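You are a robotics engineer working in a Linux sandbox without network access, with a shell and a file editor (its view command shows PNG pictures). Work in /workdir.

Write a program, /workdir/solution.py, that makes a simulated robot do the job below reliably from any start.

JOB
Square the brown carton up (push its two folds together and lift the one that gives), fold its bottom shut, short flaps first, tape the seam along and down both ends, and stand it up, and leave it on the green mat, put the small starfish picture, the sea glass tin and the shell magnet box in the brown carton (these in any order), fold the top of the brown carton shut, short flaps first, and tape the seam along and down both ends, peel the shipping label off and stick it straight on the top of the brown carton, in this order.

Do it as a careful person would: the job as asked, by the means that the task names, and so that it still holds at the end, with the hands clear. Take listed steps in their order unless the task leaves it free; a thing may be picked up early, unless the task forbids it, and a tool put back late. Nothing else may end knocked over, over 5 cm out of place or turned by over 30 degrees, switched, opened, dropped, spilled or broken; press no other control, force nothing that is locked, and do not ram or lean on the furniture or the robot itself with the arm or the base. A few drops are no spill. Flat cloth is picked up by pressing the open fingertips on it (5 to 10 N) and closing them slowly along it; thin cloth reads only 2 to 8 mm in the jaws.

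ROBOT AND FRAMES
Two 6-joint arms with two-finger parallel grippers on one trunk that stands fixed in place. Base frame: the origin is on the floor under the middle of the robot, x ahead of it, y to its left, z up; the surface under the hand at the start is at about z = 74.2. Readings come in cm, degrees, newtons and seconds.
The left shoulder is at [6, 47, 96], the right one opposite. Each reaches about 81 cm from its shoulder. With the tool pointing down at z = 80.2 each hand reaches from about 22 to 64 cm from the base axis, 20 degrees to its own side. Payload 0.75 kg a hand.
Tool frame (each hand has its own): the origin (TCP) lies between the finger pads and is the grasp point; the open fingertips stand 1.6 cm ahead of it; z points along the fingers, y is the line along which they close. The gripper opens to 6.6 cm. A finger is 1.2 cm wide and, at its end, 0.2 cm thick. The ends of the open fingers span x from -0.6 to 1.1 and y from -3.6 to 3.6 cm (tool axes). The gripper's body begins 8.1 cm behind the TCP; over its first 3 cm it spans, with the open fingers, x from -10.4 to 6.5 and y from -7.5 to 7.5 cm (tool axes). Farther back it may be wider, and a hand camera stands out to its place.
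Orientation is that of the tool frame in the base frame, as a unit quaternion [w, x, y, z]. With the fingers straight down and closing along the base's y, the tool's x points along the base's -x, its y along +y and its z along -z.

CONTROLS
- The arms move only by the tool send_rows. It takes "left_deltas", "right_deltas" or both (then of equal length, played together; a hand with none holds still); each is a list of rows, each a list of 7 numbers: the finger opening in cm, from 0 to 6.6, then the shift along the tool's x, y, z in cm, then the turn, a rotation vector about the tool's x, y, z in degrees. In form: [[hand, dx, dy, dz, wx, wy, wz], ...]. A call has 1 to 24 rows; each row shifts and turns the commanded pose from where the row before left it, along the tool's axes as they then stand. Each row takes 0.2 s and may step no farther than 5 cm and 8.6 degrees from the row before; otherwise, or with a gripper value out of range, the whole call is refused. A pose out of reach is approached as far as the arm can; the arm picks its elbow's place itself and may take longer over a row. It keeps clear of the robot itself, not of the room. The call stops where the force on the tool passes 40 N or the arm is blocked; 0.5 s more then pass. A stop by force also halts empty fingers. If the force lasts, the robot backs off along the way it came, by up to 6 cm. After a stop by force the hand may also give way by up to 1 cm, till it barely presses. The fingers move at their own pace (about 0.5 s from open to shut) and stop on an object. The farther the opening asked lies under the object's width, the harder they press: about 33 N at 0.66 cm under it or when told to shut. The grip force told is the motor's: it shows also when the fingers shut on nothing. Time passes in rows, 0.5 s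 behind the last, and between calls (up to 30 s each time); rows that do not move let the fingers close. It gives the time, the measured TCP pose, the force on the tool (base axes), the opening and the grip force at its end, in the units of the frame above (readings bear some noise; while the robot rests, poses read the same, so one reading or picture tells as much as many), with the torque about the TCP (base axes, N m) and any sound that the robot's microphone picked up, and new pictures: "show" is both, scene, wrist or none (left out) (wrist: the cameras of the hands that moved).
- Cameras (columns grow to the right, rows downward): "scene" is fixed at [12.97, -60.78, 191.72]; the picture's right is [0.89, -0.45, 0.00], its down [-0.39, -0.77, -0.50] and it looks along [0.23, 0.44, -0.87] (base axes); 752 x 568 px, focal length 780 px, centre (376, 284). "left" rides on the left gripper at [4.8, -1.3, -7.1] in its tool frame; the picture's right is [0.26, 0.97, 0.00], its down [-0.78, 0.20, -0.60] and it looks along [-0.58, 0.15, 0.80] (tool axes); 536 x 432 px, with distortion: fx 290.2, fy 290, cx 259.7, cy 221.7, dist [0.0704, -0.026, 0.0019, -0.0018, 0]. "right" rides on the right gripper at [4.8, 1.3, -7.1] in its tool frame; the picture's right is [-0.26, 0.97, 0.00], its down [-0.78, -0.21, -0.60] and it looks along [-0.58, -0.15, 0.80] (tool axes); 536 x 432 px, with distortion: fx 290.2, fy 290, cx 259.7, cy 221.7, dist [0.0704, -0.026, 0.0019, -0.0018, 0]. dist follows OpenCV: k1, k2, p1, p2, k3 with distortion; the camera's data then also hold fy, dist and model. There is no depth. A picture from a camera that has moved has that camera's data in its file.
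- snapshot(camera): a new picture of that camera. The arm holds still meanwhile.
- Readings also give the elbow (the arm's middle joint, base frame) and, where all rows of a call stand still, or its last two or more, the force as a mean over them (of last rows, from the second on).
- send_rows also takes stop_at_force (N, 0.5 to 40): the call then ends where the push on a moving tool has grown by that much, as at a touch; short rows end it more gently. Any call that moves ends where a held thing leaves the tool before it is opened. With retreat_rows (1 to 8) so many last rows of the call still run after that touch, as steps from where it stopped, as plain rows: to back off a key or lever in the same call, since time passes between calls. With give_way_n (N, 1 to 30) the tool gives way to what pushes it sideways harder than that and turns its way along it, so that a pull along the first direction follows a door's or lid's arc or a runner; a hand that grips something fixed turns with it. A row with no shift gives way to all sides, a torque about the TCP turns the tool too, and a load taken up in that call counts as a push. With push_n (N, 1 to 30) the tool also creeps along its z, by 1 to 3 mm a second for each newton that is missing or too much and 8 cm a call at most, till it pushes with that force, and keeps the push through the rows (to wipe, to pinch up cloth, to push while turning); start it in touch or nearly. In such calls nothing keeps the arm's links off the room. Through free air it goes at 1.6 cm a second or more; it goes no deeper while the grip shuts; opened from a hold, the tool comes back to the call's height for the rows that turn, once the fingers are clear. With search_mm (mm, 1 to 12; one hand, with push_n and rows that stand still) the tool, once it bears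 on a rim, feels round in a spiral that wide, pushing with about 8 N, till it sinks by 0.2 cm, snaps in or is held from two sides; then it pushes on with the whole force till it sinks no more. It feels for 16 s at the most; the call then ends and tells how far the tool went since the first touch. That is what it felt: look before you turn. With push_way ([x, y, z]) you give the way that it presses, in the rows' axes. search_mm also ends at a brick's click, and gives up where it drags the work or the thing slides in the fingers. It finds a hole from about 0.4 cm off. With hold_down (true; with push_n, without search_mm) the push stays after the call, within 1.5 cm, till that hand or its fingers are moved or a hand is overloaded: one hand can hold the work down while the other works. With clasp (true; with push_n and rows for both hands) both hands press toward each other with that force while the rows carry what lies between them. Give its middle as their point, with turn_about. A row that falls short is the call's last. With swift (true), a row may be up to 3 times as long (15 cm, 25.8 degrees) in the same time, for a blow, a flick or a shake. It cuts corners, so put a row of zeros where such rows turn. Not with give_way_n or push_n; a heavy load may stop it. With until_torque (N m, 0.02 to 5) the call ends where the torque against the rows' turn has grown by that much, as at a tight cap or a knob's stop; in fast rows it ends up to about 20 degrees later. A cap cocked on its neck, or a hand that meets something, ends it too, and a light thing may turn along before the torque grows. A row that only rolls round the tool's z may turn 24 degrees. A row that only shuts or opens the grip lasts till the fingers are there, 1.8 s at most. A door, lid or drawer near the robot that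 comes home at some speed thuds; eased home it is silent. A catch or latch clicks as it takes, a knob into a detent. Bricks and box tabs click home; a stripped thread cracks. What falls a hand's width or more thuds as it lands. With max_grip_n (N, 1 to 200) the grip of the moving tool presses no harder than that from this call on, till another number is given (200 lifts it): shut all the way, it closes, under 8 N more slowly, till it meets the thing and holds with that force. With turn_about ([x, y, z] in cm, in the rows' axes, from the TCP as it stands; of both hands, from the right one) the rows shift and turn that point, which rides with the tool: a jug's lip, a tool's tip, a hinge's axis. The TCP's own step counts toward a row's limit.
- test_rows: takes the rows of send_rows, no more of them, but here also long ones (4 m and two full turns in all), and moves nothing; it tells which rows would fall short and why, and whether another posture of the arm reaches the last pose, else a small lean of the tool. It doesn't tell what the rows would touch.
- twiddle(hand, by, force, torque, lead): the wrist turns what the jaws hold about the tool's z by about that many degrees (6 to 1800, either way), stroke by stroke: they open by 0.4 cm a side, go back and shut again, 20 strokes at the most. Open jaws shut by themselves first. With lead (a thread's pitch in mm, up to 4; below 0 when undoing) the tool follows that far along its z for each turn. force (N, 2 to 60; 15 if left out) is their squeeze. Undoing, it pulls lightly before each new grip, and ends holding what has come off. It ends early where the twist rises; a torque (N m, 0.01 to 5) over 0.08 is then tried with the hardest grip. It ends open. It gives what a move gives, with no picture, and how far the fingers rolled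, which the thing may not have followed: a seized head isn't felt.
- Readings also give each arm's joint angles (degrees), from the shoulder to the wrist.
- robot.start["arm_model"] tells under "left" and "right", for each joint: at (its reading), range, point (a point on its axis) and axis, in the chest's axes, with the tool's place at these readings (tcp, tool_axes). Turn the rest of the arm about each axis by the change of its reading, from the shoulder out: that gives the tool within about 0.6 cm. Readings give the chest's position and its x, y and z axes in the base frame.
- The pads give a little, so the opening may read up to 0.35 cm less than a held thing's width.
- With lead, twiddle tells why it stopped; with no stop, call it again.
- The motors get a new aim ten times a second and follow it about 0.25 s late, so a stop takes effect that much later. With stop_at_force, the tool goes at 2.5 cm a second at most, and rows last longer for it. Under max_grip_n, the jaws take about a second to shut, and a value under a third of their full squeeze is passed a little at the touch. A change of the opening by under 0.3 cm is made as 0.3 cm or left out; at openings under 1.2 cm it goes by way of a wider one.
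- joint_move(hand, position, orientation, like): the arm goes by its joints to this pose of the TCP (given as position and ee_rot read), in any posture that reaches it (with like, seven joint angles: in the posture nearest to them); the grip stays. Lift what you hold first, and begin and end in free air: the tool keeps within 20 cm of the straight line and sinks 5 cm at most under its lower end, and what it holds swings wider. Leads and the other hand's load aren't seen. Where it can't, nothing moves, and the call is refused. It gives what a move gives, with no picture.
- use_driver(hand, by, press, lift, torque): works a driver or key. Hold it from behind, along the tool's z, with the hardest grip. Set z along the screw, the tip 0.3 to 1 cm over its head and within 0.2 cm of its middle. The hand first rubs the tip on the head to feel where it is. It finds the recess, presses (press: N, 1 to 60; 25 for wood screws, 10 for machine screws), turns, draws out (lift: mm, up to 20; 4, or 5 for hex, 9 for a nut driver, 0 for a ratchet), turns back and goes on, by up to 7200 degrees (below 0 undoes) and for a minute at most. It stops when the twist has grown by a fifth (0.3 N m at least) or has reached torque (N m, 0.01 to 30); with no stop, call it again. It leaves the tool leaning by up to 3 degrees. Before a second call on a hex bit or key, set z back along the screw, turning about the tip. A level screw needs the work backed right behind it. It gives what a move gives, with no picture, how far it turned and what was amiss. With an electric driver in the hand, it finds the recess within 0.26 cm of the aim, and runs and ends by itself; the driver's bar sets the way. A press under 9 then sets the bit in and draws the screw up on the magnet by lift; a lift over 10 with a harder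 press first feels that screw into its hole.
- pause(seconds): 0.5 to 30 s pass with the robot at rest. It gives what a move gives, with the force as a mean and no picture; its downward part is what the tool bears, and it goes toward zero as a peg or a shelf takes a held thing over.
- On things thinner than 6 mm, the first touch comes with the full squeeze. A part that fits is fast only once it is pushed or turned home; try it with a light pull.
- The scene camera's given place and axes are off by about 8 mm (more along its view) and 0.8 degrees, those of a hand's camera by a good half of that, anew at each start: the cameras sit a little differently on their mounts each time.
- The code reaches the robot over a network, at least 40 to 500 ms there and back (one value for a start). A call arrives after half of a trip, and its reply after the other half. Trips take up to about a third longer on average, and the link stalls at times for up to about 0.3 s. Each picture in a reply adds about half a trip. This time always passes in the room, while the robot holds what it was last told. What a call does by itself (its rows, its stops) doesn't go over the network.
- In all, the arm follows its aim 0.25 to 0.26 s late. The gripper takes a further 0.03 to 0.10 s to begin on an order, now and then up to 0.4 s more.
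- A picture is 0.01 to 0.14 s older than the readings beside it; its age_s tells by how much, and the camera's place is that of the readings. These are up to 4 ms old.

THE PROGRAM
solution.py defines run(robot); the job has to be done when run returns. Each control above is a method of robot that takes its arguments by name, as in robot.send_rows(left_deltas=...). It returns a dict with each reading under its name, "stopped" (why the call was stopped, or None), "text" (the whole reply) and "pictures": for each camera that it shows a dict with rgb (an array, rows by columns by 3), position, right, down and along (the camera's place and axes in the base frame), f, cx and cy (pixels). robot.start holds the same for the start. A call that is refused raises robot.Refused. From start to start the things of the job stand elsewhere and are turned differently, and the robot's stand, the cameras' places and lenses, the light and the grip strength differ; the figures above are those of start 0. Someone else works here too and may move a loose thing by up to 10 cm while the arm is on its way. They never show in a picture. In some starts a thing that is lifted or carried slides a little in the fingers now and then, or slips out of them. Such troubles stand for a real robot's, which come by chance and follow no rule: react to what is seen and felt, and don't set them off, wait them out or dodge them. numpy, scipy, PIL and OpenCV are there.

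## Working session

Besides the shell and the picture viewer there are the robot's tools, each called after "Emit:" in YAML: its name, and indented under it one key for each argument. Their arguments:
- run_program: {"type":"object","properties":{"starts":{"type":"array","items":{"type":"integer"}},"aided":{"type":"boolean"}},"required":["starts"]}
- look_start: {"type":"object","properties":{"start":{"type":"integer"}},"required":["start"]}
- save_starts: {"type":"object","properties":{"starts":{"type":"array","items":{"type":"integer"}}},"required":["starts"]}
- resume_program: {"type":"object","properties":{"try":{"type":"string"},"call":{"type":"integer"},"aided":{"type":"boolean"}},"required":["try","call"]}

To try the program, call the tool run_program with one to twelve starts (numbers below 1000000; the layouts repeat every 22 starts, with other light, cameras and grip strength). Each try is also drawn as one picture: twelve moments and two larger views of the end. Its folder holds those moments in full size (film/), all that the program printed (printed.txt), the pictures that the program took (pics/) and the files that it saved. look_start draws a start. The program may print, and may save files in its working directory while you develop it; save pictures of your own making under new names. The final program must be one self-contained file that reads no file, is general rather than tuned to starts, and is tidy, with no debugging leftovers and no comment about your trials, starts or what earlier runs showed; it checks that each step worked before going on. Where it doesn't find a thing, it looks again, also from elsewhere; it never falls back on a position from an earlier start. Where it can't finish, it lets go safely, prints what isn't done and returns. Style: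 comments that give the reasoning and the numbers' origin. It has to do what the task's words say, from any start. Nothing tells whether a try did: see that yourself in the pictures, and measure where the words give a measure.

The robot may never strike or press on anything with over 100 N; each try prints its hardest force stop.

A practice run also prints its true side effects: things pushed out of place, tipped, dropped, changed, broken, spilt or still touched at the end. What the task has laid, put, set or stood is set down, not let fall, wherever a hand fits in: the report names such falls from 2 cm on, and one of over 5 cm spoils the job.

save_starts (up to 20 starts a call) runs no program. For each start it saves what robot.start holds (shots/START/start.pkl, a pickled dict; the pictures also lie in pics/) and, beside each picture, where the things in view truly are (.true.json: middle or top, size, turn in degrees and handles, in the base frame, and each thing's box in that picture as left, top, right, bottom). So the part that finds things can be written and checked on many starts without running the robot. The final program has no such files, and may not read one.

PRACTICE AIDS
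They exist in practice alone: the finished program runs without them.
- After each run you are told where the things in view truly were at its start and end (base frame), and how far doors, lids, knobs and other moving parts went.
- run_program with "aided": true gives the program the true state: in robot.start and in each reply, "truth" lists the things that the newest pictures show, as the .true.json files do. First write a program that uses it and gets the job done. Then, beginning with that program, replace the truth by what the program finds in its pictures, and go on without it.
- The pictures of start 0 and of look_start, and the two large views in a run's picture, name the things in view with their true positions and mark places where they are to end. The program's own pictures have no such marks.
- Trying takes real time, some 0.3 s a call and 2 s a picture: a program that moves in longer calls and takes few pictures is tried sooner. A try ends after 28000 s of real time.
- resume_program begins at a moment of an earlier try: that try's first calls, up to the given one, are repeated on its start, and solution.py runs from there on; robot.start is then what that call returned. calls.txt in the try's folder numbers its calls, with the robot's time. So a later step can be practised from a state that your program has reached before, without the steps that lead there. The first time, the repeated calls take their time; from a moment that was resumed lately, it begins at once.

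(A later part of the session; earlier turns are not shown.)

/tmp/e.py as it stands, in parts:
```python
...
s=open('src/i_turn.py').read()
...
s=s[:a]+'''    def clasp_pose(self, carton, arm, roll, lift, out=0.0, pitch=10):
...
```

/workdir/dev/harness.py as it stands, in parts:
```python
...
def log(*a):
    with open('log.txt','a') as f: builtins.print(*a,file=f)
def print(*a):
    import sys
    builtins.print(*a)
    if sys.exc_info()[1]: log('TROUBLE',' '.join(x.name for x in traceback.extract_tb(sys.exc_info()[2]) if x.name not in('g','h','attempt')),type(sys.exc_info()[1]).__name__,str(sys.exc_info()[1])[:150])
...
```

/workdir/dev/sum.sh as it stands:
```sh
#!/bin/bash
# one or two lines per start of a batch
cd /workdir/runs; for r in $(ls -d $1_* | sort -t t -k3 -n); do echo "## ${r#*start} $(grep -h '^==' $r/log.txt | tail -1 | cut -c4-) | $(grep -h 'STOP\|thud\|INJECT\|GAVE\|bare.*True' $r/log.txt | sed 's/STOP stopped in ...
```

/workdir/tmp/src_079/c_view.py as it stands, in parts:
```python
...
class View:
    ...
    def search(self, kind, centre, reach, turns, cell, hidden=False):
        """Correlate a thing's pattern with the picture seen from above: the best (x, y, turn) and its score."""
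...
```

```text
start 46: the program ran to its end; ended at 364 s after 194 calls; force stops 3, the hardest at 45 N; side effects: none; picture: runs/082_start46/film.png
truly, at the start (base frame, cm): brown carton middle [44.2, 6.6, 74.4], turned -109.0 degrees; green mat top [42.8, -1.5, 74.2], turned -90.0 degrees; small starfish picture middle [28.4, 34.5, 75.6], turned 99.0 degrees; brown carton inside top [40.2, 8.0, 82.0], turned -109.0 degrees; sea glass tin middle [62.3, 43.6, 75.8], turned 47.0 degrees; shell magnet box middle [41.6, 31.8, 75.6], turned -44.0 degrees; shipping label middle [58.6, 28.8, 81.5], turned -95.0 degrees; label feeder middle [61.2, 28.6, 77.7], turned -95.0 degrees; brown carton back bottom flap middle [31.1, -4.7, 75.3], turned to 0.0 degrees (shut 90.0, open 0.0); brown carton left bottom flap middle [37.6, 12.6, 75.0], turned to 0.0 degrees (shut 90.0, open 0.0); brown carton right bottom flap middle [30.3, -8.1, 74.6], turned to -0.0 degrees (shut 90.0, open 0.0); brown carton back wall middle [39.2, -7.5, 75.3], turned to 178.0 degrees (shut 90.0, open 0.0); brown carton right wall middle [38.1, -10.9, 74.6], turned to 2.0 degrees (shut 90.0, open 0.0); brown carton left wall middle [45.3, 9.9, 75.0], turned to 2.0 degrees (shut 90.0, open 0.0); brown carton front bottom flap middle [36.0, 9.5, 74.4], turned to 0.0 degrees (shut 90.0, open 0.0); brown carton back top flap middle [47.4, -10.4, 75.3], turned to 0.0 degrees (shut 90.0, open 0.0)
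truly, at the end (base frame, cm): brown carton middle [41.9, -5.8, 74.4], turned -116.0 degrees; green mat top [42.8, -1.5, 74.2], turned -90.0 degrees; small starfish picture middle [28.4, 34.5, 75.6], turned 99.0 degrees; brown carton inside top [38.1, -4.0, 82.0], turned -116.0 degrees; sea glass tin middle [62.3, 43.6, 75.8], turned 47.0 degrees; shell magnet box middle [41.6, 31.8, 75.6], turned -44.0 degrees; shipping label middle [58.6, 28.8, 81.5], turned -95.0 degrees
truly, parts that move: brown carton back bottom flap turns from 90 (shut) to 0 (open) degrees: 0 at the start, 0 to 0 on the way, 0 at the end; brown carton left bottom flap turns from 90 (shut) to 0 (open) degrees: 0 at the start, 0 to 0 on the way, 0 at the end; brown carton right bottom flap turns from 90 (shut) to 0 (open) degrees: -0 at the start, -0 to -0 on the way, 0 at the end; brown carton back wall turns from 90 (shut) to 0 (open) degrees: 178 at the start, 178 to 178 on the way, 178 at the end; brown carton right wall turns from 90 (shut) to 0 (open) degrees: 2 at the start, 2 to 2 on the way, 2 at the end; brown carton left wall turns from 90 (shut) to 0 (open) degrees: 2 at the start, 2 to 2 on the way, 2 at the end; brown carton front bottom flap turns from 90 (shut) to 0 (open) degrees: 0 at the start, 0 to 0.1 on the way, 0.1 at the end; brown carton back top flap turns from 90 (shut) to 0 (open) degrees: 0 at the start, 0 to 0 on the way, 0 at the end
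Trouble on the way to square: the arm was stopped: stopped in row 2 (right hand): the force on the tool passed its limit at 42 N (the readings are from after the stop); the commanded pose is now the measured one.
Trouble on the way to square: the arm was stopped: stopped in row 2 (right hand): the force on the tool passed its limit at 45 N (the readings are from after the stop); the commanded pose is now the measured one.
Trouble on the way to square: the arm was stopped: stopped in row 2 (right hand): the force on the tool passed its limit at 44 N (the readings are from after the stop); the commanded pose is now the measured one.

start 47: the program ran to its end; ended at 370 s after 182 calls; force stops 3, the hardest at 47 N; side effects: none; picture: runs/082_start47/film.png
truly, at the start (base frame, cm): brown carton middle [46.1, -3.0, 74.4], turned -112.0 degrees; green mat top [42.8, -1.5, 74.2], turned -90.0 degrees; small starfish picture middle [28.0, 27.9, 75.6], turned 35.0 degrees; brown carton inside top [42.3, -1.4, 82.0], turned -112.0 degrees; sea glass tin middle [40.2, 39.9, 75.8], turned -37.0 degrees; shell magnet box middle [47.4, 26.9, 75.6], turned 166.0 degrees; shipping label middle [67.1, 25.9, 81.5], turned -105.0 degrees; brown carton back bottom flap middle [32.5, -13.5, 75.3], turned to 0.0 degrees (shut 90.0, open 0.0); brown carton right bottom flap middle [31.5, -16.9, 74.6], turned to -0.0 degrees (shut 90.0, open 0.0); brown carton back wall middle [40.4, -16.8, 75.3], turned to 178.0 degrees (shut 90.0, open 0.0); brown carton front bottom flap middle [38.2, 0.3, 74.4], turned to 0.0 degrees (shut 90.0, open 0.0); brown carton right wall middle [39.1, -20.1, 74.6], turned to 2.0 degrees (shut 90.0, open 0.0); brown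 carton left bottom flap middle [39.9, 3.4, 75.0], turned to 0.0 degrees (shut 90.0, open 0.0); brown carton left wall middle [47.5, 0.3, 75.0], turned to 2.0 degrees (shut 90.0, open 0.0); brown carton back top flap middle [48.4, -20.1, 75.3], turned to 0.0 degrees (shut 90.0, open 0.0); brown carton right top flap middle [46.7, -23.2, 74.6], turned to -0.0 degrees (shut 90.0, open 0.0)
truly, at the end (base frame, cm): brown carton middle [43.9, -2.2, 74.4], turned -111.0 degrees; green mat top [42.8, -1.5, 74.2], turned -90.0 degrees; small starfish picture middle [28.0, 27.9, 75.6], turned 35.0 degrees; brown carton inside top [40.0, -0.7, 82.0], turned -111.0 degrees; sea glass tin middle [40.2, 39.9, 75.8], turned -37.0 degrees; shell magnet box middle [47.4, 26.9, 75.6], turned 166.0 degrees; shipping label middle [67.1, 25.9, 81.5], turned -105.0 degrees
truly, parts that move: brown carton back bottom flap turns from 90 (shut) to 0 (open) degrees: 0 at the start, 0 to 0 on the way, 0 at the end; brown carton right bottom flap turns from 90 (shut) to 0 (open) degrees: -0 at the start, -0 to 0.1 on the way, 0.1 at the end; brown carton back wall turns from 90 (shut) to 0 (open) degrees: 178 at the start, 178 to 178 on the way, 178 at the end; brown carton front bottom flap turns from 90 (shut) to 0 (open) degrees: 0 at the start, 0 to 0.1 on the way, 0.1 at the end; brown carton right wall turns from 90 (shut) to 0 (open) degrees: 2 at the start, 2 to 2 on the way, 2 at the end; brown carton left bottom flap turns from 90 (shut) to 0 (open) degrees: 0 at the start, 0 to 0 on the way, 0 at the end; brown carton left wall turns from 90 (shut) to 0 (open) degrees: 2 at the start, 2 to 2 on the way, 2 at the end; brown carton back top flap turns from 90 (shut) to 0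 (open) degrees: 0 at the start, 0 to 0 on the way, 0 at the end
Trouble on the way to square: the arm was stopped: stopped in row 1 (right hand): the force on the tool passed its limit at 41 N (the readings are from after the stop); the commanded pose is now the measured one.
Trouble on the way to square: the arm was stopped: stopped in row 2 (right hand): the force on the tool passed its limit at 47 N (the readings are from after the stop); the commanded pose is now the measured one.
Trouble on the way to square: the arm was stopped: stopped in row 2 (right hand): the force on the tool passed its limit at 42 N (the readings are from after the stop); the commanded pose is now the measured one.

start 48: the program ran to its end; ended at 389 s after 191 calls; force stops 3, the hardest at 46 N; side effects: none; picture: runs/082_start48/film.png
truly, at the start (base frame, cm): brown carton middle [47.9, 6.5, 74.4], turned -98.0 degrees; green mat top [42.8, -1.5, 74.2], turned -90.0 degrees; small starfish picture middle [35.3, 29.3, 75.6], turned 162.0 degrees; brown carton inside top [43.7, 7.1, 82.0], turned -98.0 degrees; sea glass tin middle [27.9, 41.2, 75.8], turned -70.0 degrees; shell magnet box middle [38.1, 39.6, 75.6], turned -152.0 degrees; shipping label middle [51.8, 29.3, 81.5], turned -79.0 degrees; brown carton back bottom flap middle [37.1, -7.1, 75.3], turned to 0.0 degrees (shut 90.0, open 0.0); brown carton front bottom flap middle [39.3, 7.7, 74.4], turned to 0.0 degrees (shut 90.0, open 0.0); brown carton right bottom flap middle [37.0, -10.6, 74.6], turned to -0.0 degrees (shut 90.0, open 0.0); brown carton left bottom flap middle [40.2, 11.2, 75.0], turned to 0.0 degrees (shut 90.0, open 0.0); brown carton back wall middle [45.7, -8.4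, 75.3], turned to 178.0 degrees (shut 90.0, open 0.0); brown carton right wall middle [45.2, -11.9, 74.6], turned to 2.0 degrees (shut 90.0, open 0.0); brown carton left wall middle [48.4, 9.9, 75.0], turned to 2.0 degrees (shut 90.0, open 0.0); label feeder middle [54.4, 29.8, 77.7], turned -79.0 degrees; brown carton back top flap middle [54.2, -9.6, 75.3], turned to 0.0 degrees (shut 90.0, open 0.0)
truly, at the end (base frame, cm): brown carton middle [42.2, -5.5, 74.4], turned -114.0 degrees; green mat top [42.8, -1.5, 74.2], turned -90.0 degrees; small starfish picture middle [35.3, 29.3, 75.6], turned 162.0 degrees; brown carton inside top [38.4, -3.8, 82.0], turned -114.0 degrees; sea glass tin middle [27.9, 41.2, 75.8], turned -70.0 degrees; shell magnet box middle [38.1, 39.6, 75.6], turned -152.0 degrees; shipping label middle [51.8, 29.3, 81.5], turned -79.0 degrees; blue tape gun middle [38.6, -42.1, 76.9], turned 29.0 degrees
truly, parts that move: brown carton back bottom flap turns from 90 (shut) to 0 (open) degrees: 0 at the start, 0 to 0 on the way, 0 at the end; brown carton front bottom flap turns from 90 (shut) to 0 (open) degrees: 0 at the start, 0 to 0.1 on the way, 0.1 at the end; brown carton right bottom flap turns from 90 (shut) to 0 (open) degrees: -0 at the start, -0 to -0 on the way, 0 at the end; brown carton left bottom flap turns from 90 (shut) to 0 (open) degrees: 0 at the start, 0 to 0 on the way, 0 at the end; brown carton back wall turns from 90 (shut) to 0 (open) degrees: 178 at the start, 178 to 178 on the way, 178 at the end; brown carton right wall turns from 90 (shut) to 0 (open) degrees: 2 at the start, 2 to 2 on the way, 2 at the end; brown carton left wall turns from 90 (shut) to 0 (open) degrees: 2 at the start, 2 to 2 on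 the way, 2 at the end; brown carton back top flap turns from 90 (shut) to 0 (open) degrees: 0 at the start, -0.1 to 0 on the way, -0.1 at the end
Trouble on the way to square: the arm was stopped: stopped in row 2 (right hand): the force on the tool passed its limit at 44 N (the readings are from after the stop); the commanded pose is now the measured one.
Trouble on the way to square: the arm was stopped: stopped in row 2 (right hand): the force on the tool passed its limit at 45 N (the readings are from after the stop); the commanded pose is now the measured one.
Trouble on the way to square: the arm was stopped: stopped in row 2 (right hand): the force on the tool passed its limit at 46 N (the readings are from after the stop); the commanded pose is now the measured one.

start 49: the program ran to its end; ended at 1828 s after 916 calls; force stops 0; side effects: none; picture: runs/082_start49/film.png
truly, at the start (base frame, cm): brown carton middle [43.2, -4.0, 74.4], turned -95.0 degrees; green mat top [42.8, -1.5, 74.2], turned -90.0 degrees; small starfish picture middle [40.9, 28.7, 75.6], turned 2.0 degrees; brown carton inside top [39.1, -3.6, 82.0], turned -95.0 degrees; sea glass tin middle [27.8, 43.6, 75.8], turned -18.0 degrees; shell magnet box middle [45.3, 38.6, 75.6], turned -61.0 degrees; shipping label middle [58.1, 28.3, 81.5], turned -101.0 degrees; brown carton front bottom flap middle [34.7, -3.1, 74.4], turned to 0.0 degrees (shut 90.0, open 0.0); brown carton left bottom flap middle [35.4, 0.3, 75.0], turned to 0.0 degrees (shut 90.0, open 0.0); brown carton back bottom flap middle [33.2, -18.1, 75.3], turned to 0.0 degrees (shut 90.0, open 0.0); brown carton left wall middle [43.6, -0.5, 75.0], turned to 2.0 degrees (shut 90.0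, open 0.0); brown carton back wall middle [41.8, -18.9, 75.3], turned to 178.0 degrees (shut 90.0, open 0.0); brown carton left top flap middle [51.8, -1.2, 75.0], turned to 0.0 degrees (shut 90.0, open 0.0); brown carton front top flap middle [51.8, -4.8, 74.4], turned to 0.0 degrees (shut 90.0, open 0.0); brown carton back top flap middle [50.4, -19.7, 75.3], turned to 0.0 degrees (shut 90.0, open 0.0); label feeder middle [60.6, 27.8, 77.7], turned -101.0 degrees
truly, at the end (base frame, cm): brown carton middle [48.0, 3.1, 79.2], turned -57.0 degrees; shipping label middle [41.8, -1.2, 84.2], turned -149.0 degrees
truly, parts that move: brown carton front bottom flap turns from 90 (shut) to 0 (open) degrees: 0 at the start, -5.1 to 90.3 on the way, 90 at the end; brown carton left bottom flap turns from 90 (shut) to 0 (open) degrees: 0 at the start, 0 to 144.4 on the way, 89.7 at the end; brown carton back bottom flap turns from 90 (shut) to 0 (open) degrees: 0 at the start, -5.5 to 90.3 on the way, 90 at the end; brown carton left wall turns from 90 (shut) to 0 (open) degrees: 2 at the start, 2 to 127.1 on the way, 89.2 at the end; brown carton back wall turns from 90 (shut) to 0 (open) degrees: 178 at the start, 52.9 to 178 on the way, 90.8 at the end; brown carton left top flap turns from 90 (shut) to 0 (open) degrees: 0 at the start, -0.9 to 135.4 on the way, 89.9 at the end; brown carton front top flap turns from 90 (shut) to 0 (open) degrees: 0 at the start, -103 to 90.3 on the way, 90.2 at the end; brown carton back top flap turns from 90 (shut) to 0 (open) degrees: 0 at the start, -110.9 to 90.3 on the way, 90.1 at the end

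start 51: the program ran to its end; ended at 1737 s after 892 calls; force stops 0; side effects: none; picture: runs/082_start51/film.png
truly, at the start (base frame, cm): brown carton middle [47.6, -3.5, 74.4], turned -98.0 degrees; green mat top [47.8, -6.5, 74.2], turned -90.0 degrees; small starfish picture middle [34.0, 24.7, 75.6], turned -88.0 degrees; brown carton inside top [43.4, -2.9, 82.0], turned -98.0 degrees; sea glass tin middle [33.1, 36.7, 75.8], turned 51.0 degrees; shell magnet box middle [43.6, 24.9, 75.6], turned -105.0 degrees; shipping label middle [67.3, 18.4, 81.5], turned -74.0 degrees; brown carton back bottom flap middle [37.0, -17.1, 75.3], turned to 0.0 degrees (shut 90.0, open 0.0); brown carton front bottom flap middle [39.0, -2.3, 74.4], turned to 0.0 degrees (shut 90.0, open 0.0); brown carton right bottom flap middle [36.9, -20.7, 74.6], turned to -0.0 degrees (shut 90.0, open 0.0); brown carton left bottom flap middle [39.9, 1.1, 75.0], turned to 0.0 degrees (shut 90.0, open 0.0); brown carton back wall middle [45.5, -18.3, 75.3], turned to 178.0 degrees (shut 90.0, open 0.0); brown carton right wall middle [45.0, -21.8, 74.6], turned to 2.0 degrees (shut 90.0, open 0.0); brown carton left wall middle [48.1, 0.0, 75.0], turned to 2.0 degrees (shut 90.0, open 0.0); brown carton back top flap middle [54.1, -19.5, 75.3], turned to 0.0 degrees (shut 90.0, open 0.0); brown carton right top flap middle [53.2, -22.9, 74.6], turned to -0.0 degrees (shut 90.0, open 0.0)
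truly, at the end (base frame, cm): brown carton middle [52.9, -2.7, 79.2], turned -58.0 degrees; shipping label middle [46.6, -6.5, 84.2], turned -148.0 degrees
truly, parts that move: brown carton back bottom flap turns from 90 (shut) to 0 (open) degrees: 0 at the start, -7.7 to 90.4 on the way, 90 at the end; brown carton front bottom flap turns from 90 (shut) to 0 (open) degrees: 0 at the start, -4.2 to 90.4 on the way, 90 at the end; brown carton right bottom flap turns from 90 (shut) to 0 (open) degrees: -0 at the start, -2 to 144.3 on the way, 89.7 at the end; brown carton left bottom flap turns from 90 (shut) to 0 (open) degrees: 0 at the start, -1.4 to 140.2 on the way, 89.7 at the end; brown carton back wall turns from 90 (shut) to 0 (open) degrees: 178 at the start, 54.2 to 178 on the way, 90.2 at the end; brown carton right wall turns from 90 (shut) to 0 (open) degrees: 2 at the start, 2 to 125.8 on the way, 89.8 at the end; brown carton left wall turns from 90 (shut) to 0 (open) degrees: 2 at the start, 2 to 125.8 on the way, 89.8 at the end; brown carton back top flap turns from 90 (shut) to 0 (open) degrees: 0 at the start, -109.7 to 90.3 on the way, 90.2 at the end
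```

```bash
cd /workdir; dev/sum.sh 082 | cut -c1-220; for s in 29 30 47; do echo "#### $s"; awk '/^== square/{p=1} p{print} /TROUBLE/{if(p)exit}' runs/082_start$s/log.txt | grep -v '^    T' | cut -c1-170 | tail -22; done
```

```text
## 29 square call 89 t 183 | 118  2 (right: the force on the tool passed its limit at 49 ;146  2 (right: the force on the tool passed its limit at 45 ;172  2 (right: the force on the tool passed its limit at 51 ;GAVE UP 
square_up feel go play Trouble the arm was stopped: stopped in row 2 (right hand): the force on the tool passed its limit at 49 N (the readings are from after the stop); the command
square_up feel go play Trouble the arm was stopped: stopped in row 2 (right hand): the force on the tool passed its limit at 45 N (the readings are from after the stop); the command
square_up feel go play Trouble the arm was stopped: stopped in row 2 (right hand): the force on the tool passed its limit at 51 N (the readings are from after the stop); the command
## 30 square call 81 t 187 | 114  2 (right: the force on the tool passed its limit at 48 ;141  2 (right: the force on the tool passed its limit at 48 ;170  2 (right: the force on the tool passed its limit at 46 ;GAVE UP 
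square_up feel go play Trouble the arm was stopped: stopped in row 2 (right hand): the force on the tool passed its limit at 48 N (the readings are from after the stop); the command
square_up feel go play Trouble the arm was stopped: stopped in row 2 (right hand): the force on the tool passed its limit at 48 N (the readings are from after the stop); the command
square_up feel go play Trouble the arm was stopped: stopped in row 2 (right hand): the force on the tool passed its limit at 46 N (the readings are from after the stop); the command
## 35 end call 968 t 1968 | 400  2 (right: LEFT;
## 37 end call 942 t 1764 | 111  2 (right: the force on the tool passed its limit at 47 ;141  2 (right: the force on the tool passed its limit at 42 ;
square_up feel go play Trouble the arm was stopped: stopped in row 2 (right hand): the force on the tool passed its limit at 47 N (the readings are from after the stop); the command
square_up feel go play Trouble the arm was stopped: stopped in row 2 (right hand): the force on the tool passed its limit at 42 N (the readings are from after the stop); the command
## 39 square call 87 t 194 | 117  2 (right: the force on the tool passed its limit at 43 ;144  2 (right: the force on the tool passed its limit at 42 ;172  2 (right: the force on the tool passed its limit at 49 ;GAVE UP 
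square_up feel go play Trouble the arm was stopped: stopped in row 2 (right hand): the force on the tool passed its limit at 43 N (the readings are from after the stop); the command
square_up feel go play Trouble the arm was stopped: stopped in row 2 (right hand): the force on the tool passed its limit at 42 N (the readings are from after the stop); the command
square_up feel go play Trouble the arm was stopped: stopped in row 2 (right hand): the force on the tool passed its limit at 49 N (the readings are from after the stop); the command
## 41 square call 84 t 228 | 117  2 (right: the force on the tool passed its limit at 49 ;144  2 (right: the force on the tool passed its limit at 48 ;182  2 (right: the force on the tool passed its limit at 43 ;GAVE UP 
square_up feel go play Trouble the arm was stopped: stopped in row 2 (right hand): the force on the tool passed its limit at 49 N (the readings are from after the stop); the command
square_up feel go play Trouble the arm was stopped: stopped in row 2 (right hand): the force on the tool passed its limit at 48 N (the readings are from after the stop); the command
square_up feel go play Trouble the arm was stopped: stopped in row 2 (right hand): the force on the tool passed its limit at 43 N (the readings are from after the stop); the command
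## 45 start call 0 t 0 | GAVE UP start;
get_ready calibrate calibrate_arms Trouble the mat's grid could not be read
get_ready calibrate calibrate_arms Trouble the mat's grid could not be read
get_ready calibrate calibrate_arms Trouble the mat's grid could not be read
## 46 square call 96 t 198 | 129  2 (right: the force on the tool passed its limit at 42 ;156  2 (right: the force on the tool passed its limit at 45 ;185  2 (right: the force on the tool passed its limit at 44 ;GAVE UP 
square_up feel go play Trouble the arm was stopped: stopped in row 2 (right hand): the force on the tool passed its limit at 42 N (the readings are from after the stop); the command
square_up feel go play Trouble the arm was stopped: stopped in row 2 (right hand): the force on the tool passed its limit at 45 N (the readings are from after the stop); the command
square_up feel go play Trouble the arm was stopped: stopped in row 2 (right hand): the force on the tool passed its limit at 44 N (the readings are from after the stop); the command
## 47 square call 88 t 200 | 119  1 (right: the force on the tool passed its limit at 41 ;147  2 (right: the force on the tool passed its limit at 47 ;173  2 (right: the force on the tool passed its limit at 42 ;GAVE UP 
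square_up feel go play Trouble the arm was stopped: stopped in row 1 (right hand): the force on the tool passed its limit at 41 N (the readings are from after the stop); the command
square_up feel go play Trouble the arm was stopped: stopped in row 2 (right hand): the force on the tool passed its limit at 47 N (the readings are from after the stop); the command
square_up feel go play Trouble the arm was stopped: stopped in row 2 (right hand): the force on the tool passed its limit at 42 N (the readings are from after the stop); the command
## 48 square call 79 t 180 | 112  2 (right: the force on the tool passed its limit at 44 ;155  2 (right: the force on the tool passed its limit at 45 ;182  2 (right: the force on the tool passed its limit at 46 ;GAVE UP 
square_up feel go play Trouble the arm was stopped: stopped in row 2 (right hand): the force on the tool passed its limit at 44 N (the readings are from after the stop); the command
square_up feel go play Trouble the arm was stopped: stopped in row 2 (right hand): the force on the tool passed its limit at 45 N (the readings are from after the stop); the command
square_up feel go play Trouble the arm was stopped: stopped in row 2 (right hand): the force on the tool passed its limit at 46 N (the readings are from after the stop); the command
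## 49 end call 915 t 1828 | 
## 51 end call 891 t 1737 | 
#### 29
== square call 89 t 183
   carton [45.7 -11.3] turn -98.5 skew 4 [0 0 0 0] err [-0.2 -0.0] turn -0.0 skew 2 agree 0.97 misfit 1086 cpu 0.3
97  l[47.4 -1.5 81.8] e[ 0.3 -0.1  0.7] F[-3  4 -1] g0.00 r[ 44.2 -22.   81. ] e[ 0.1  0.1 -0.1] F[ 2  2 -1] g0.00
98  l[47.3 -1.5 75.8] e[ 0.2 -0.1  0.7] F[-2  4  4] g0.00 r[ 44.  -22.2  75.4] e[-0.1 -0.   0.3] F[-4 -3 10] g0.00
99  l[47.4 -1.5 75.8] e[ 0.2 -0.2  0.7] F[-1  1  8] g0.00 r[ 44.1 -22.1  75.4] e[-0.  -0.   0.3] F[-1  0 13] g0.00
100  l[43.2 -3.9 75.7] e[0.5 0.  0.6] F[ 4 -5  3] g0.00 r[ 34.2 -23.   75.4] e[0.3 0.  0.3] F[4 2 5] g0.00
101  l[42.9 -3.8 75.9] e[0.1 0.1 0. ] F[ 3 -3 -2] g0.00 r[ 33.7 -23.2  75.6] e[-0.2 -0.3 -0.3] F[ 2  1 -2] g0.00
102  l[43.  -3.9 81.1] e[ 0.3  0.  -0. ] F[ 0  0 -2] g0.00 r[ 33.6 -23.2  80.9] e[-0.3 -0.3 -0.2] F[ 0  0 -3] g0.00
   carton [38.8 -13.1] turn -113.1 skew 4 [0 0 0 0] err [-0.2 -0.1] turn 0.3 skew 2 agree 0.98 misfit 848 cpu 0.7
   carton [38.8 -13.1] turn -113.2 skew 4 [0 0 0 0] err [-0.1 0.0] turn 0.3 skew 2 agree 0.99 misfit 879 cpu 0.4
110  l[46.7  5.8 81.1] e[-0.2 -0.  -0.1] F[0 0 1] g0.00 r[ 30.5 -32.2  80.4] e[-0.1 -0.  -0.1] F[ 0 -1  0] g0.00
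111  l[46.3  5.4 75.4] e[-0.4  0.1 -0.3] F[-4  2  1] g0.00 r[ 30.7 -31.8  75.4] e[-0.2 -0.1 -0.1] F[-2  0  2] g0.00
114  r[ 31.  -31.6  74.9] e[0.1 0.2 0.2] F[0 0 1] g0.00
115  r[ 30.9 -31.6  74.6] e[0.1 0.2 0.2] F[0 0 1] g0.00
116  r[ 31.  -31.6  74.2] e[0.1 0.2 0.2] F[0 0 1] g0.00
117  r[ 31.  -31.6  74.1] e[0.2 0.2 0.5] F[-13 -10  33] g0.00
118 STOP stopped in row 2 (right hand): the force on the tool passed its limit at 49 N (the readings are from after the stop); the commande
118  r[ 31.  -31.4  74.2] e[0.1 0.3 0.9] F[ 0  2 -1] g0.00
TROUBLE square_up feel go play Trouble the arm was stopped: stopped in row 2 (right hand): the force on the tool passed its limit at 49 N (the readings are from after the
#### 30
== square call 81 t 187
   carton [40.1 -9.8] turn -114.5 skew 3 [0 0 0 0] err [-0.1 -0.2] turn 0.0 skew 1 agree 0.98 misfit 864 cpu 0.4
90  l[44.1 -0.6 81.2] e[-0.2  0.1  0.1] F[-1  2 -1] g0.00 r[ 35.7 -19.6  81.3] e[0.2 0.2 0.2] F[ 0  1 -2] g0.00
91  l[44.1 -0.7 75.4] e[-0.1  0.   0.3] F[0 2 4] g0.00 r[ 35.8 -19.6  75.6] e[0.2 0.3 0.5] F[-1 -1  6] g0.00
92  l[44.2 -0.7 75.4] e[-0.1  0.1  0.3] F[-2  2  9] g0.00 r[ 35.8 -19.6  75.5] e[0.3 0.2 0.4] F[-1  0 16] g0.00
93  l[43.2 -3.3 75.4] e[0.5 0.6 0.3] F[-2  6  8] g0.00 r[ 34.3 -22.6  75.6] e[0.4 0.4 0.5] F[3 4 4] g0.00
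94  l[42.5 -3.8 75.5] e[-0.2  0.2 -0.4] F[ 0  0 -2] g0.00 r[ 34.1 -22.9  75.9] e[0.2 0.1 0. ] F[ 2  2 -3] g0.00
95  l[42.6 -3.9 80.7] e[-0.1  0.1 -0.4] F[ 1 -1 -3] g0.00 r[ 34.1 -22.8  81.3] e[0.2 0.1 0.2] F[-1  1 -2] g0.00
   carton [38.8 -12.6] turn -115.1 skew 3 [0 0 0 0] err [0.0 -0.2] turn 0.5 skew 1 agree 0.98 misfit 892 cpu 0.5
   carton [38.8 -12.6] turn -115.3 skew 3 [0 0 0 0] err [0.0 -0.2] turn 0.2 skew 1 agree 0.99 misfit 830 cpu 0.6
105  l[47.5  5.9 81.3] e[-0.1 -0.   0.1] F[-4  3  1] g0.00 r[ 29.8 -31.6  80.2] e[-0.1 -0.2 -0.3] F[ 1  0 -1] g0.00
106  l[47.   5.5 75.9] e[-0.4  0.   0.2] F[-2  2  1] g0.00 r[ 29.9 -31.2  75.2] e[-0.2 -0.3 -0.3] F[-2 -2  1] g0.00
110  r[ 29.7 -30.9  74.7] e[-0.3 -0.   0. ] F[0 1 1] g0.00
111  r[ 29.8 -30.9  74.5] e[-0.3 -0.   0.1] F[0 0 2] g0.00
112  r[ 29.9 -30.9  74.1] e[-0.2 -0.   0.1] F[0 0 1] g0.00
113  r[ 29.9 -30.9  74.1] e[-0.2  0.   0.4] F[-14 -11  28] g0.00
114 STOP stopped in row 2 (right hand): the force on the tool passed its limit at 48 N (the readings are from after the stop); the commande
114  r[ 30.1 -30.7  74.2] e[0.  0.2 0.9] F[0 0 0] g0.00
TROUBLE square_up feel go play Trouble the arm was stopped: stopped in row 2 (right hand): the force on the tool passed its limit at 48 N (the readings are from after the
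#### 47
== square call 88 t 200
   carton [43.4 -9.5] turn -111.9 skew 3 [0 0 0 0] err [-0.0 -0.1] turn -0.2 skew 1 agree 0.98 misfit 1603 cpu 0.6
97  l[47.2 -0.1 81.5] e[0.1 0.1 0.4] F[-1  1  0] g0.00 r[ 39.3 -19.7  81.2] e[0.  0.  0.1] F[ 3  2 -1] g0.00
98  l[47.3 -0.1 75.7] e[0.2 0.2 0.6] F[0 1 6] g0.00 r[ 39.2 -19.7  75.5] e[-0.2 -0.   0.4] F[-4 -3 11] g0.00
99  l[47.3 -0.1 75.6] e[0.1 0.1 0.5] F[ 0  1 13] g0.00 r[ 39.2 -19.7  75.5] e[-0.1  0.   0.4] F[-2 -4 22] g0.00
100  l[45.  -0.2 75.5] e[0.6 0.4 0.4] F[ 5 -4  4] g0.00 r[ 37.6 -20.1  75.7] e[0.3 0.2 0.6] F[5 3 6] g0.00
101  l[44.4 -0.3 75.8] e[ 0.   0.3 -0.1] F[ 3 -4 -2] g0.00 r[ 36.9 -20.3  75.8] e[-0.3 -0.  -0.1] F[ 3  2 -2] g0.00
102  l[44.2 -0.3 80.7] e[-0.2  0.3 -0.4] F[ 0  1 -2] g0.00 r[ 36.8 -20.5  81. ] e[-0.4 -0.2 -0.1] F[-1  0 -2] g0.00
   carton [41.1 -9.9] turn -110.1 skew 3 [0 0 0 0] err [0.0 -0.2] turn 0.5 skew 1 agree 0.98 misfit 1718 cpu 0.4
   carton [41.1 -9.9] turn -110.0 skew 3 [0 0 0 0] err [0.1 -0.2] turn 0.6 skew 1 agree 0.99 misfit 1354 cpu 1.0
111  l[48.1  9.3 81.3] e[-0.1 -0.   0.1] F[ 3 -2 -2] g0.00 r[ 33.8 -29.6  80.5] e[-0.2 -0.2 -0. ] F[ 0  0 -1] g0.00
112  l[47.7  8.9 75.9] e[-0.3 -0.   0.2] F[-4  2  1] g0.00 r[ 34.  -29.   75.6] e[-0.2 -0.1  0.1] F[-1  0  1] g0.00
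115  r[ 34.2 -28.9  74.7] e[-0.   0.1 -0. ] F[-2 -2  2] g0.00
116  r[ 34.3 -28.9  74.4] e[0.1 0.  0. ] F[-2 -1  2] g0.00
117  r[ 34.3 -28.9  74.2] e[0.1 0.1 0.2] F[-8 -5 10] g0.00
118  r[ 34.3 -28.8  74.1] e[0.2 0.2 0.5] F[-19 -16  31] g0.00
119 STOP stopped in row 1 (right hand): the force on the tool passed its limit at 41 N (the readings are from after the stop); the commande
119  r[ 34.5 -28.6  74.3] e[0.4 0.3 1. ] F[0 0 0] g0.00
TROUBLE square_up feel go play Trouble the arm was stopped: stopped in row 1 (right hand): the force on the tool passed its limit at 41 N (the readings are from after the
```

```bash
cd /workdir; cat > tmp/t7.py <<'E'
import re,glob,sys
for run in sys.argv[1:]:
  for d in sorted(glob.glob(f'runs/{run}_start*'),key=lambda s:int(s.split('start')[1])):
    L=open(d+'/log.txt').read().split('\n'); 
    try: a=[i for i,l in enumerate(L) if l.startswith('== square')][0]
    except: continue
    b=([i for i,l in enumerate(L) if l.startswith('== stand')]+[len(L)])[0]
    out=[]
    for l in L[a:b]:
        m=re.search(r' r\[\s*([-\d.]+)\s+([-\d.]+)\s+([-\d.]+)\s*\] e\[(.*?)\] F\[(.*?)\]',l)
        if m and float(m[2])<-26 and float(m[3])<77.6:
            F=[int(x) for x in m[5].split()]; out.append('%.1f/%d'%(float(m[3]),F[2]))
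        elif 'STOP' in l: out.append('STOP')
        elif 'carton [' in l and out: out.append('|s'+re.search(r'skew (\S+)',l)[1])
    print(d[5:],' '.join(out)[:200])
E
python3 tmp/t7.py 079 082; grep -n 'CARD =\|MAT =' src/*.py
```

```text
079_start25 75.6/2 74.8/2 74.6/1 74.7/2 76.2/-2 |s76
079_start26 76.2/2 74.7/2 74.7/2 75.0/1 76.7/-1 |s71
079_start29 75.7/1 74.8/1 74.7/0 75.0/3 76.5/0 |s74
079_start30 75.7/0 74.9/1 74.6/2 74.8/2 76.2/0 |s67
079_start31 75.7/2 74.8/2 74.7/2 |s4 |s4 |s4 |s4 75.7/2 74.8/1 74.7/1 75.3/1 |s4 |s4 |s4 |s4 75.7/2 74.8/1 74.8/2 75.5/0 |s4 |s4 |s4 |s4 |s4 |s4 |s4 |s4 |s4 75.7/2 74.8/1 74.7/2 75.2/1 |s4 |s4 |s4 |s4 75.8/1 74.8
079_start32 75.7/2 74.8/1 74.8/1 74.9/2 76.7/-1 |s71
079_start37 75.8/2 74.8/2 74.7/1 74.8/1 76.3/-2 |s76
079_start40 75.5/2 74.8/0 74.8/0 74.8/2 76.5/-1 |s68
079_start53 76.1/1 74.7/2 74.6/1 74.8/2 76.4/-2 |s68
079_start55 75.6/1 74.8/1 74.8/1 74.9/3 76.7/0 |s72
079_start56 75.3/2 74.8/2 74.6/1 74.8/1 76.5/-2 |s70
082_start29 75.4/2 74.9/1 74.6/1 74.2/1 74.1/33 STOP 74.2/-1 74.5/18 |s6 |s6 75.8/1 74.6/2 74.2/1 74.2/20 STOP 74.3/0 74.5/19 |s6 |s6 75.7/1 74.7/1 74.4/2 74.2/4 74.1/30 STOP 74.3/0 74.5/18
082_start30 75.2/1 74.7/1 74.5/2 74.1/1 74.1/28 STOP 74.2/0 74.5/8 |s5 |s5 75.5/1 74.9/2 74.5/2 74.2/2 74.1/26 STOP 74.3/0 74.5/8 |s5 |s5 75.7/1 74.6/2 74.3/3 74.0/11 74.0/29 STOP 74.2/0 74.5/8
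082_start35 75.5/2 74.9/2 74.6/2 74.3/2 74.1/9 74.0/19 74.0/30 74.8/-3 74.4/1 74.6/2 76.6/-1 |s80
082_start37 75.4/1 74.7/2 74.3/2 74.1/2 74.0/26 STOP 74.2/1 74.5/18 |s3 |s3 75.6/2 75.2/1 74.8/1 74.5/2 74.1/2 74.0/24 STOP 74.2/0 74.5/18 |s3 |s3 75.9/1 74.6/1 74.3/2 74.1/15 74.1/28 74.4/-2 74.6/0 74.7/1 76.6/-
082_start39 75.7/2 74.8/0 74.4/2 74.3/20 STOP 74.5/0 74.7/12 |s5 |s5 75.4/0 75.0/2 74.5/1 74.3/8 STOP 74.5/0 74.7/12 |s4 |s4 75.2/0 75.1/1 74.8/2 74.5/11 74.5/25 STOP 74.5/-1 74.7/17
082_start41 75.5/1 74.7/1 74.3/1 74.3/24 STOP 74.3/12 74.7/22 |s6 |s6 75.8/1 74.7/1 74.3/2 74.3/21 STOP 74.5/0 74.7/14 |s6 |s6 |s6 |s6 75.6/1 74.7/1 74.5/0 74.3/12 STOP 74.5/1 74.7/17
082_start46 75.8/2 74.6/0 74.4/1 74.1/9 STOP 74.2/0 74.5/14 |s4 |s4 75.3/2 74.7/2 74.3/2 74.1/9 STOP 74.2/1 74.5/12 |s4 |s4 75.7/2 75.0/1 74.6/1 74.3/1 74.1/3 STOP 74.2/0 74.5/17
082_start47 75.6/1 74.7/2 74.4/2 74.2/10 74.1/31 STOP 74.3/0 74.6/11 |s4 |s4 75.3/1 74.8/1 74.5/2 74.2/4 74.2/28 STOP 74.4/1 74.5/11 |s3 |s3 75.7/2 74.8/1 74.4/1 74.1/12 STOP 74.3/0 74.6/13
082_start48 75.6/1 74.7/0 74.4/1 74.0/2 74.0/20 STOP 74.2/1 74.5/7 |s4 |s4 |s4 |s4 75.6/1 74.7/2 74.3/1 74.0/7 STOP 74.0/9 74.4/7 |s5 |s5 75.6/1 74.8/1 74.5/0 74.2/1 74.0/15 STOP 74.2/0 74.4/8
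082_start49 75.7/1 74.7/1 74.4/2 74.0/2 74.0/14 73.9/25 74.2/-3 74.5/1 74.6/2 76.3/-2 |s80
082_start51 75.6/1 74.8/2 74.6/2 74.3/5 74.2/22 74.2/30 74.7/-2 74.8/1 75.0/2 76.6/-2 |s69
src/d_things.py:4:MAT = 74.2  # height of the mat's top
src/d_things.py:5:HALF_LONG, HALF_SHORT, HALF_WALL, FLAP, CARD = 11.0, 7.5, 4.8, 7.45, 0.35
src/d_things.py:49:GREEN_MAT = Kind("green mat", MAT, [(slab((-15, 15), (-22, 22), MAT), [1])], maps=["mat"], turns=range(-30, 31, 3))
```

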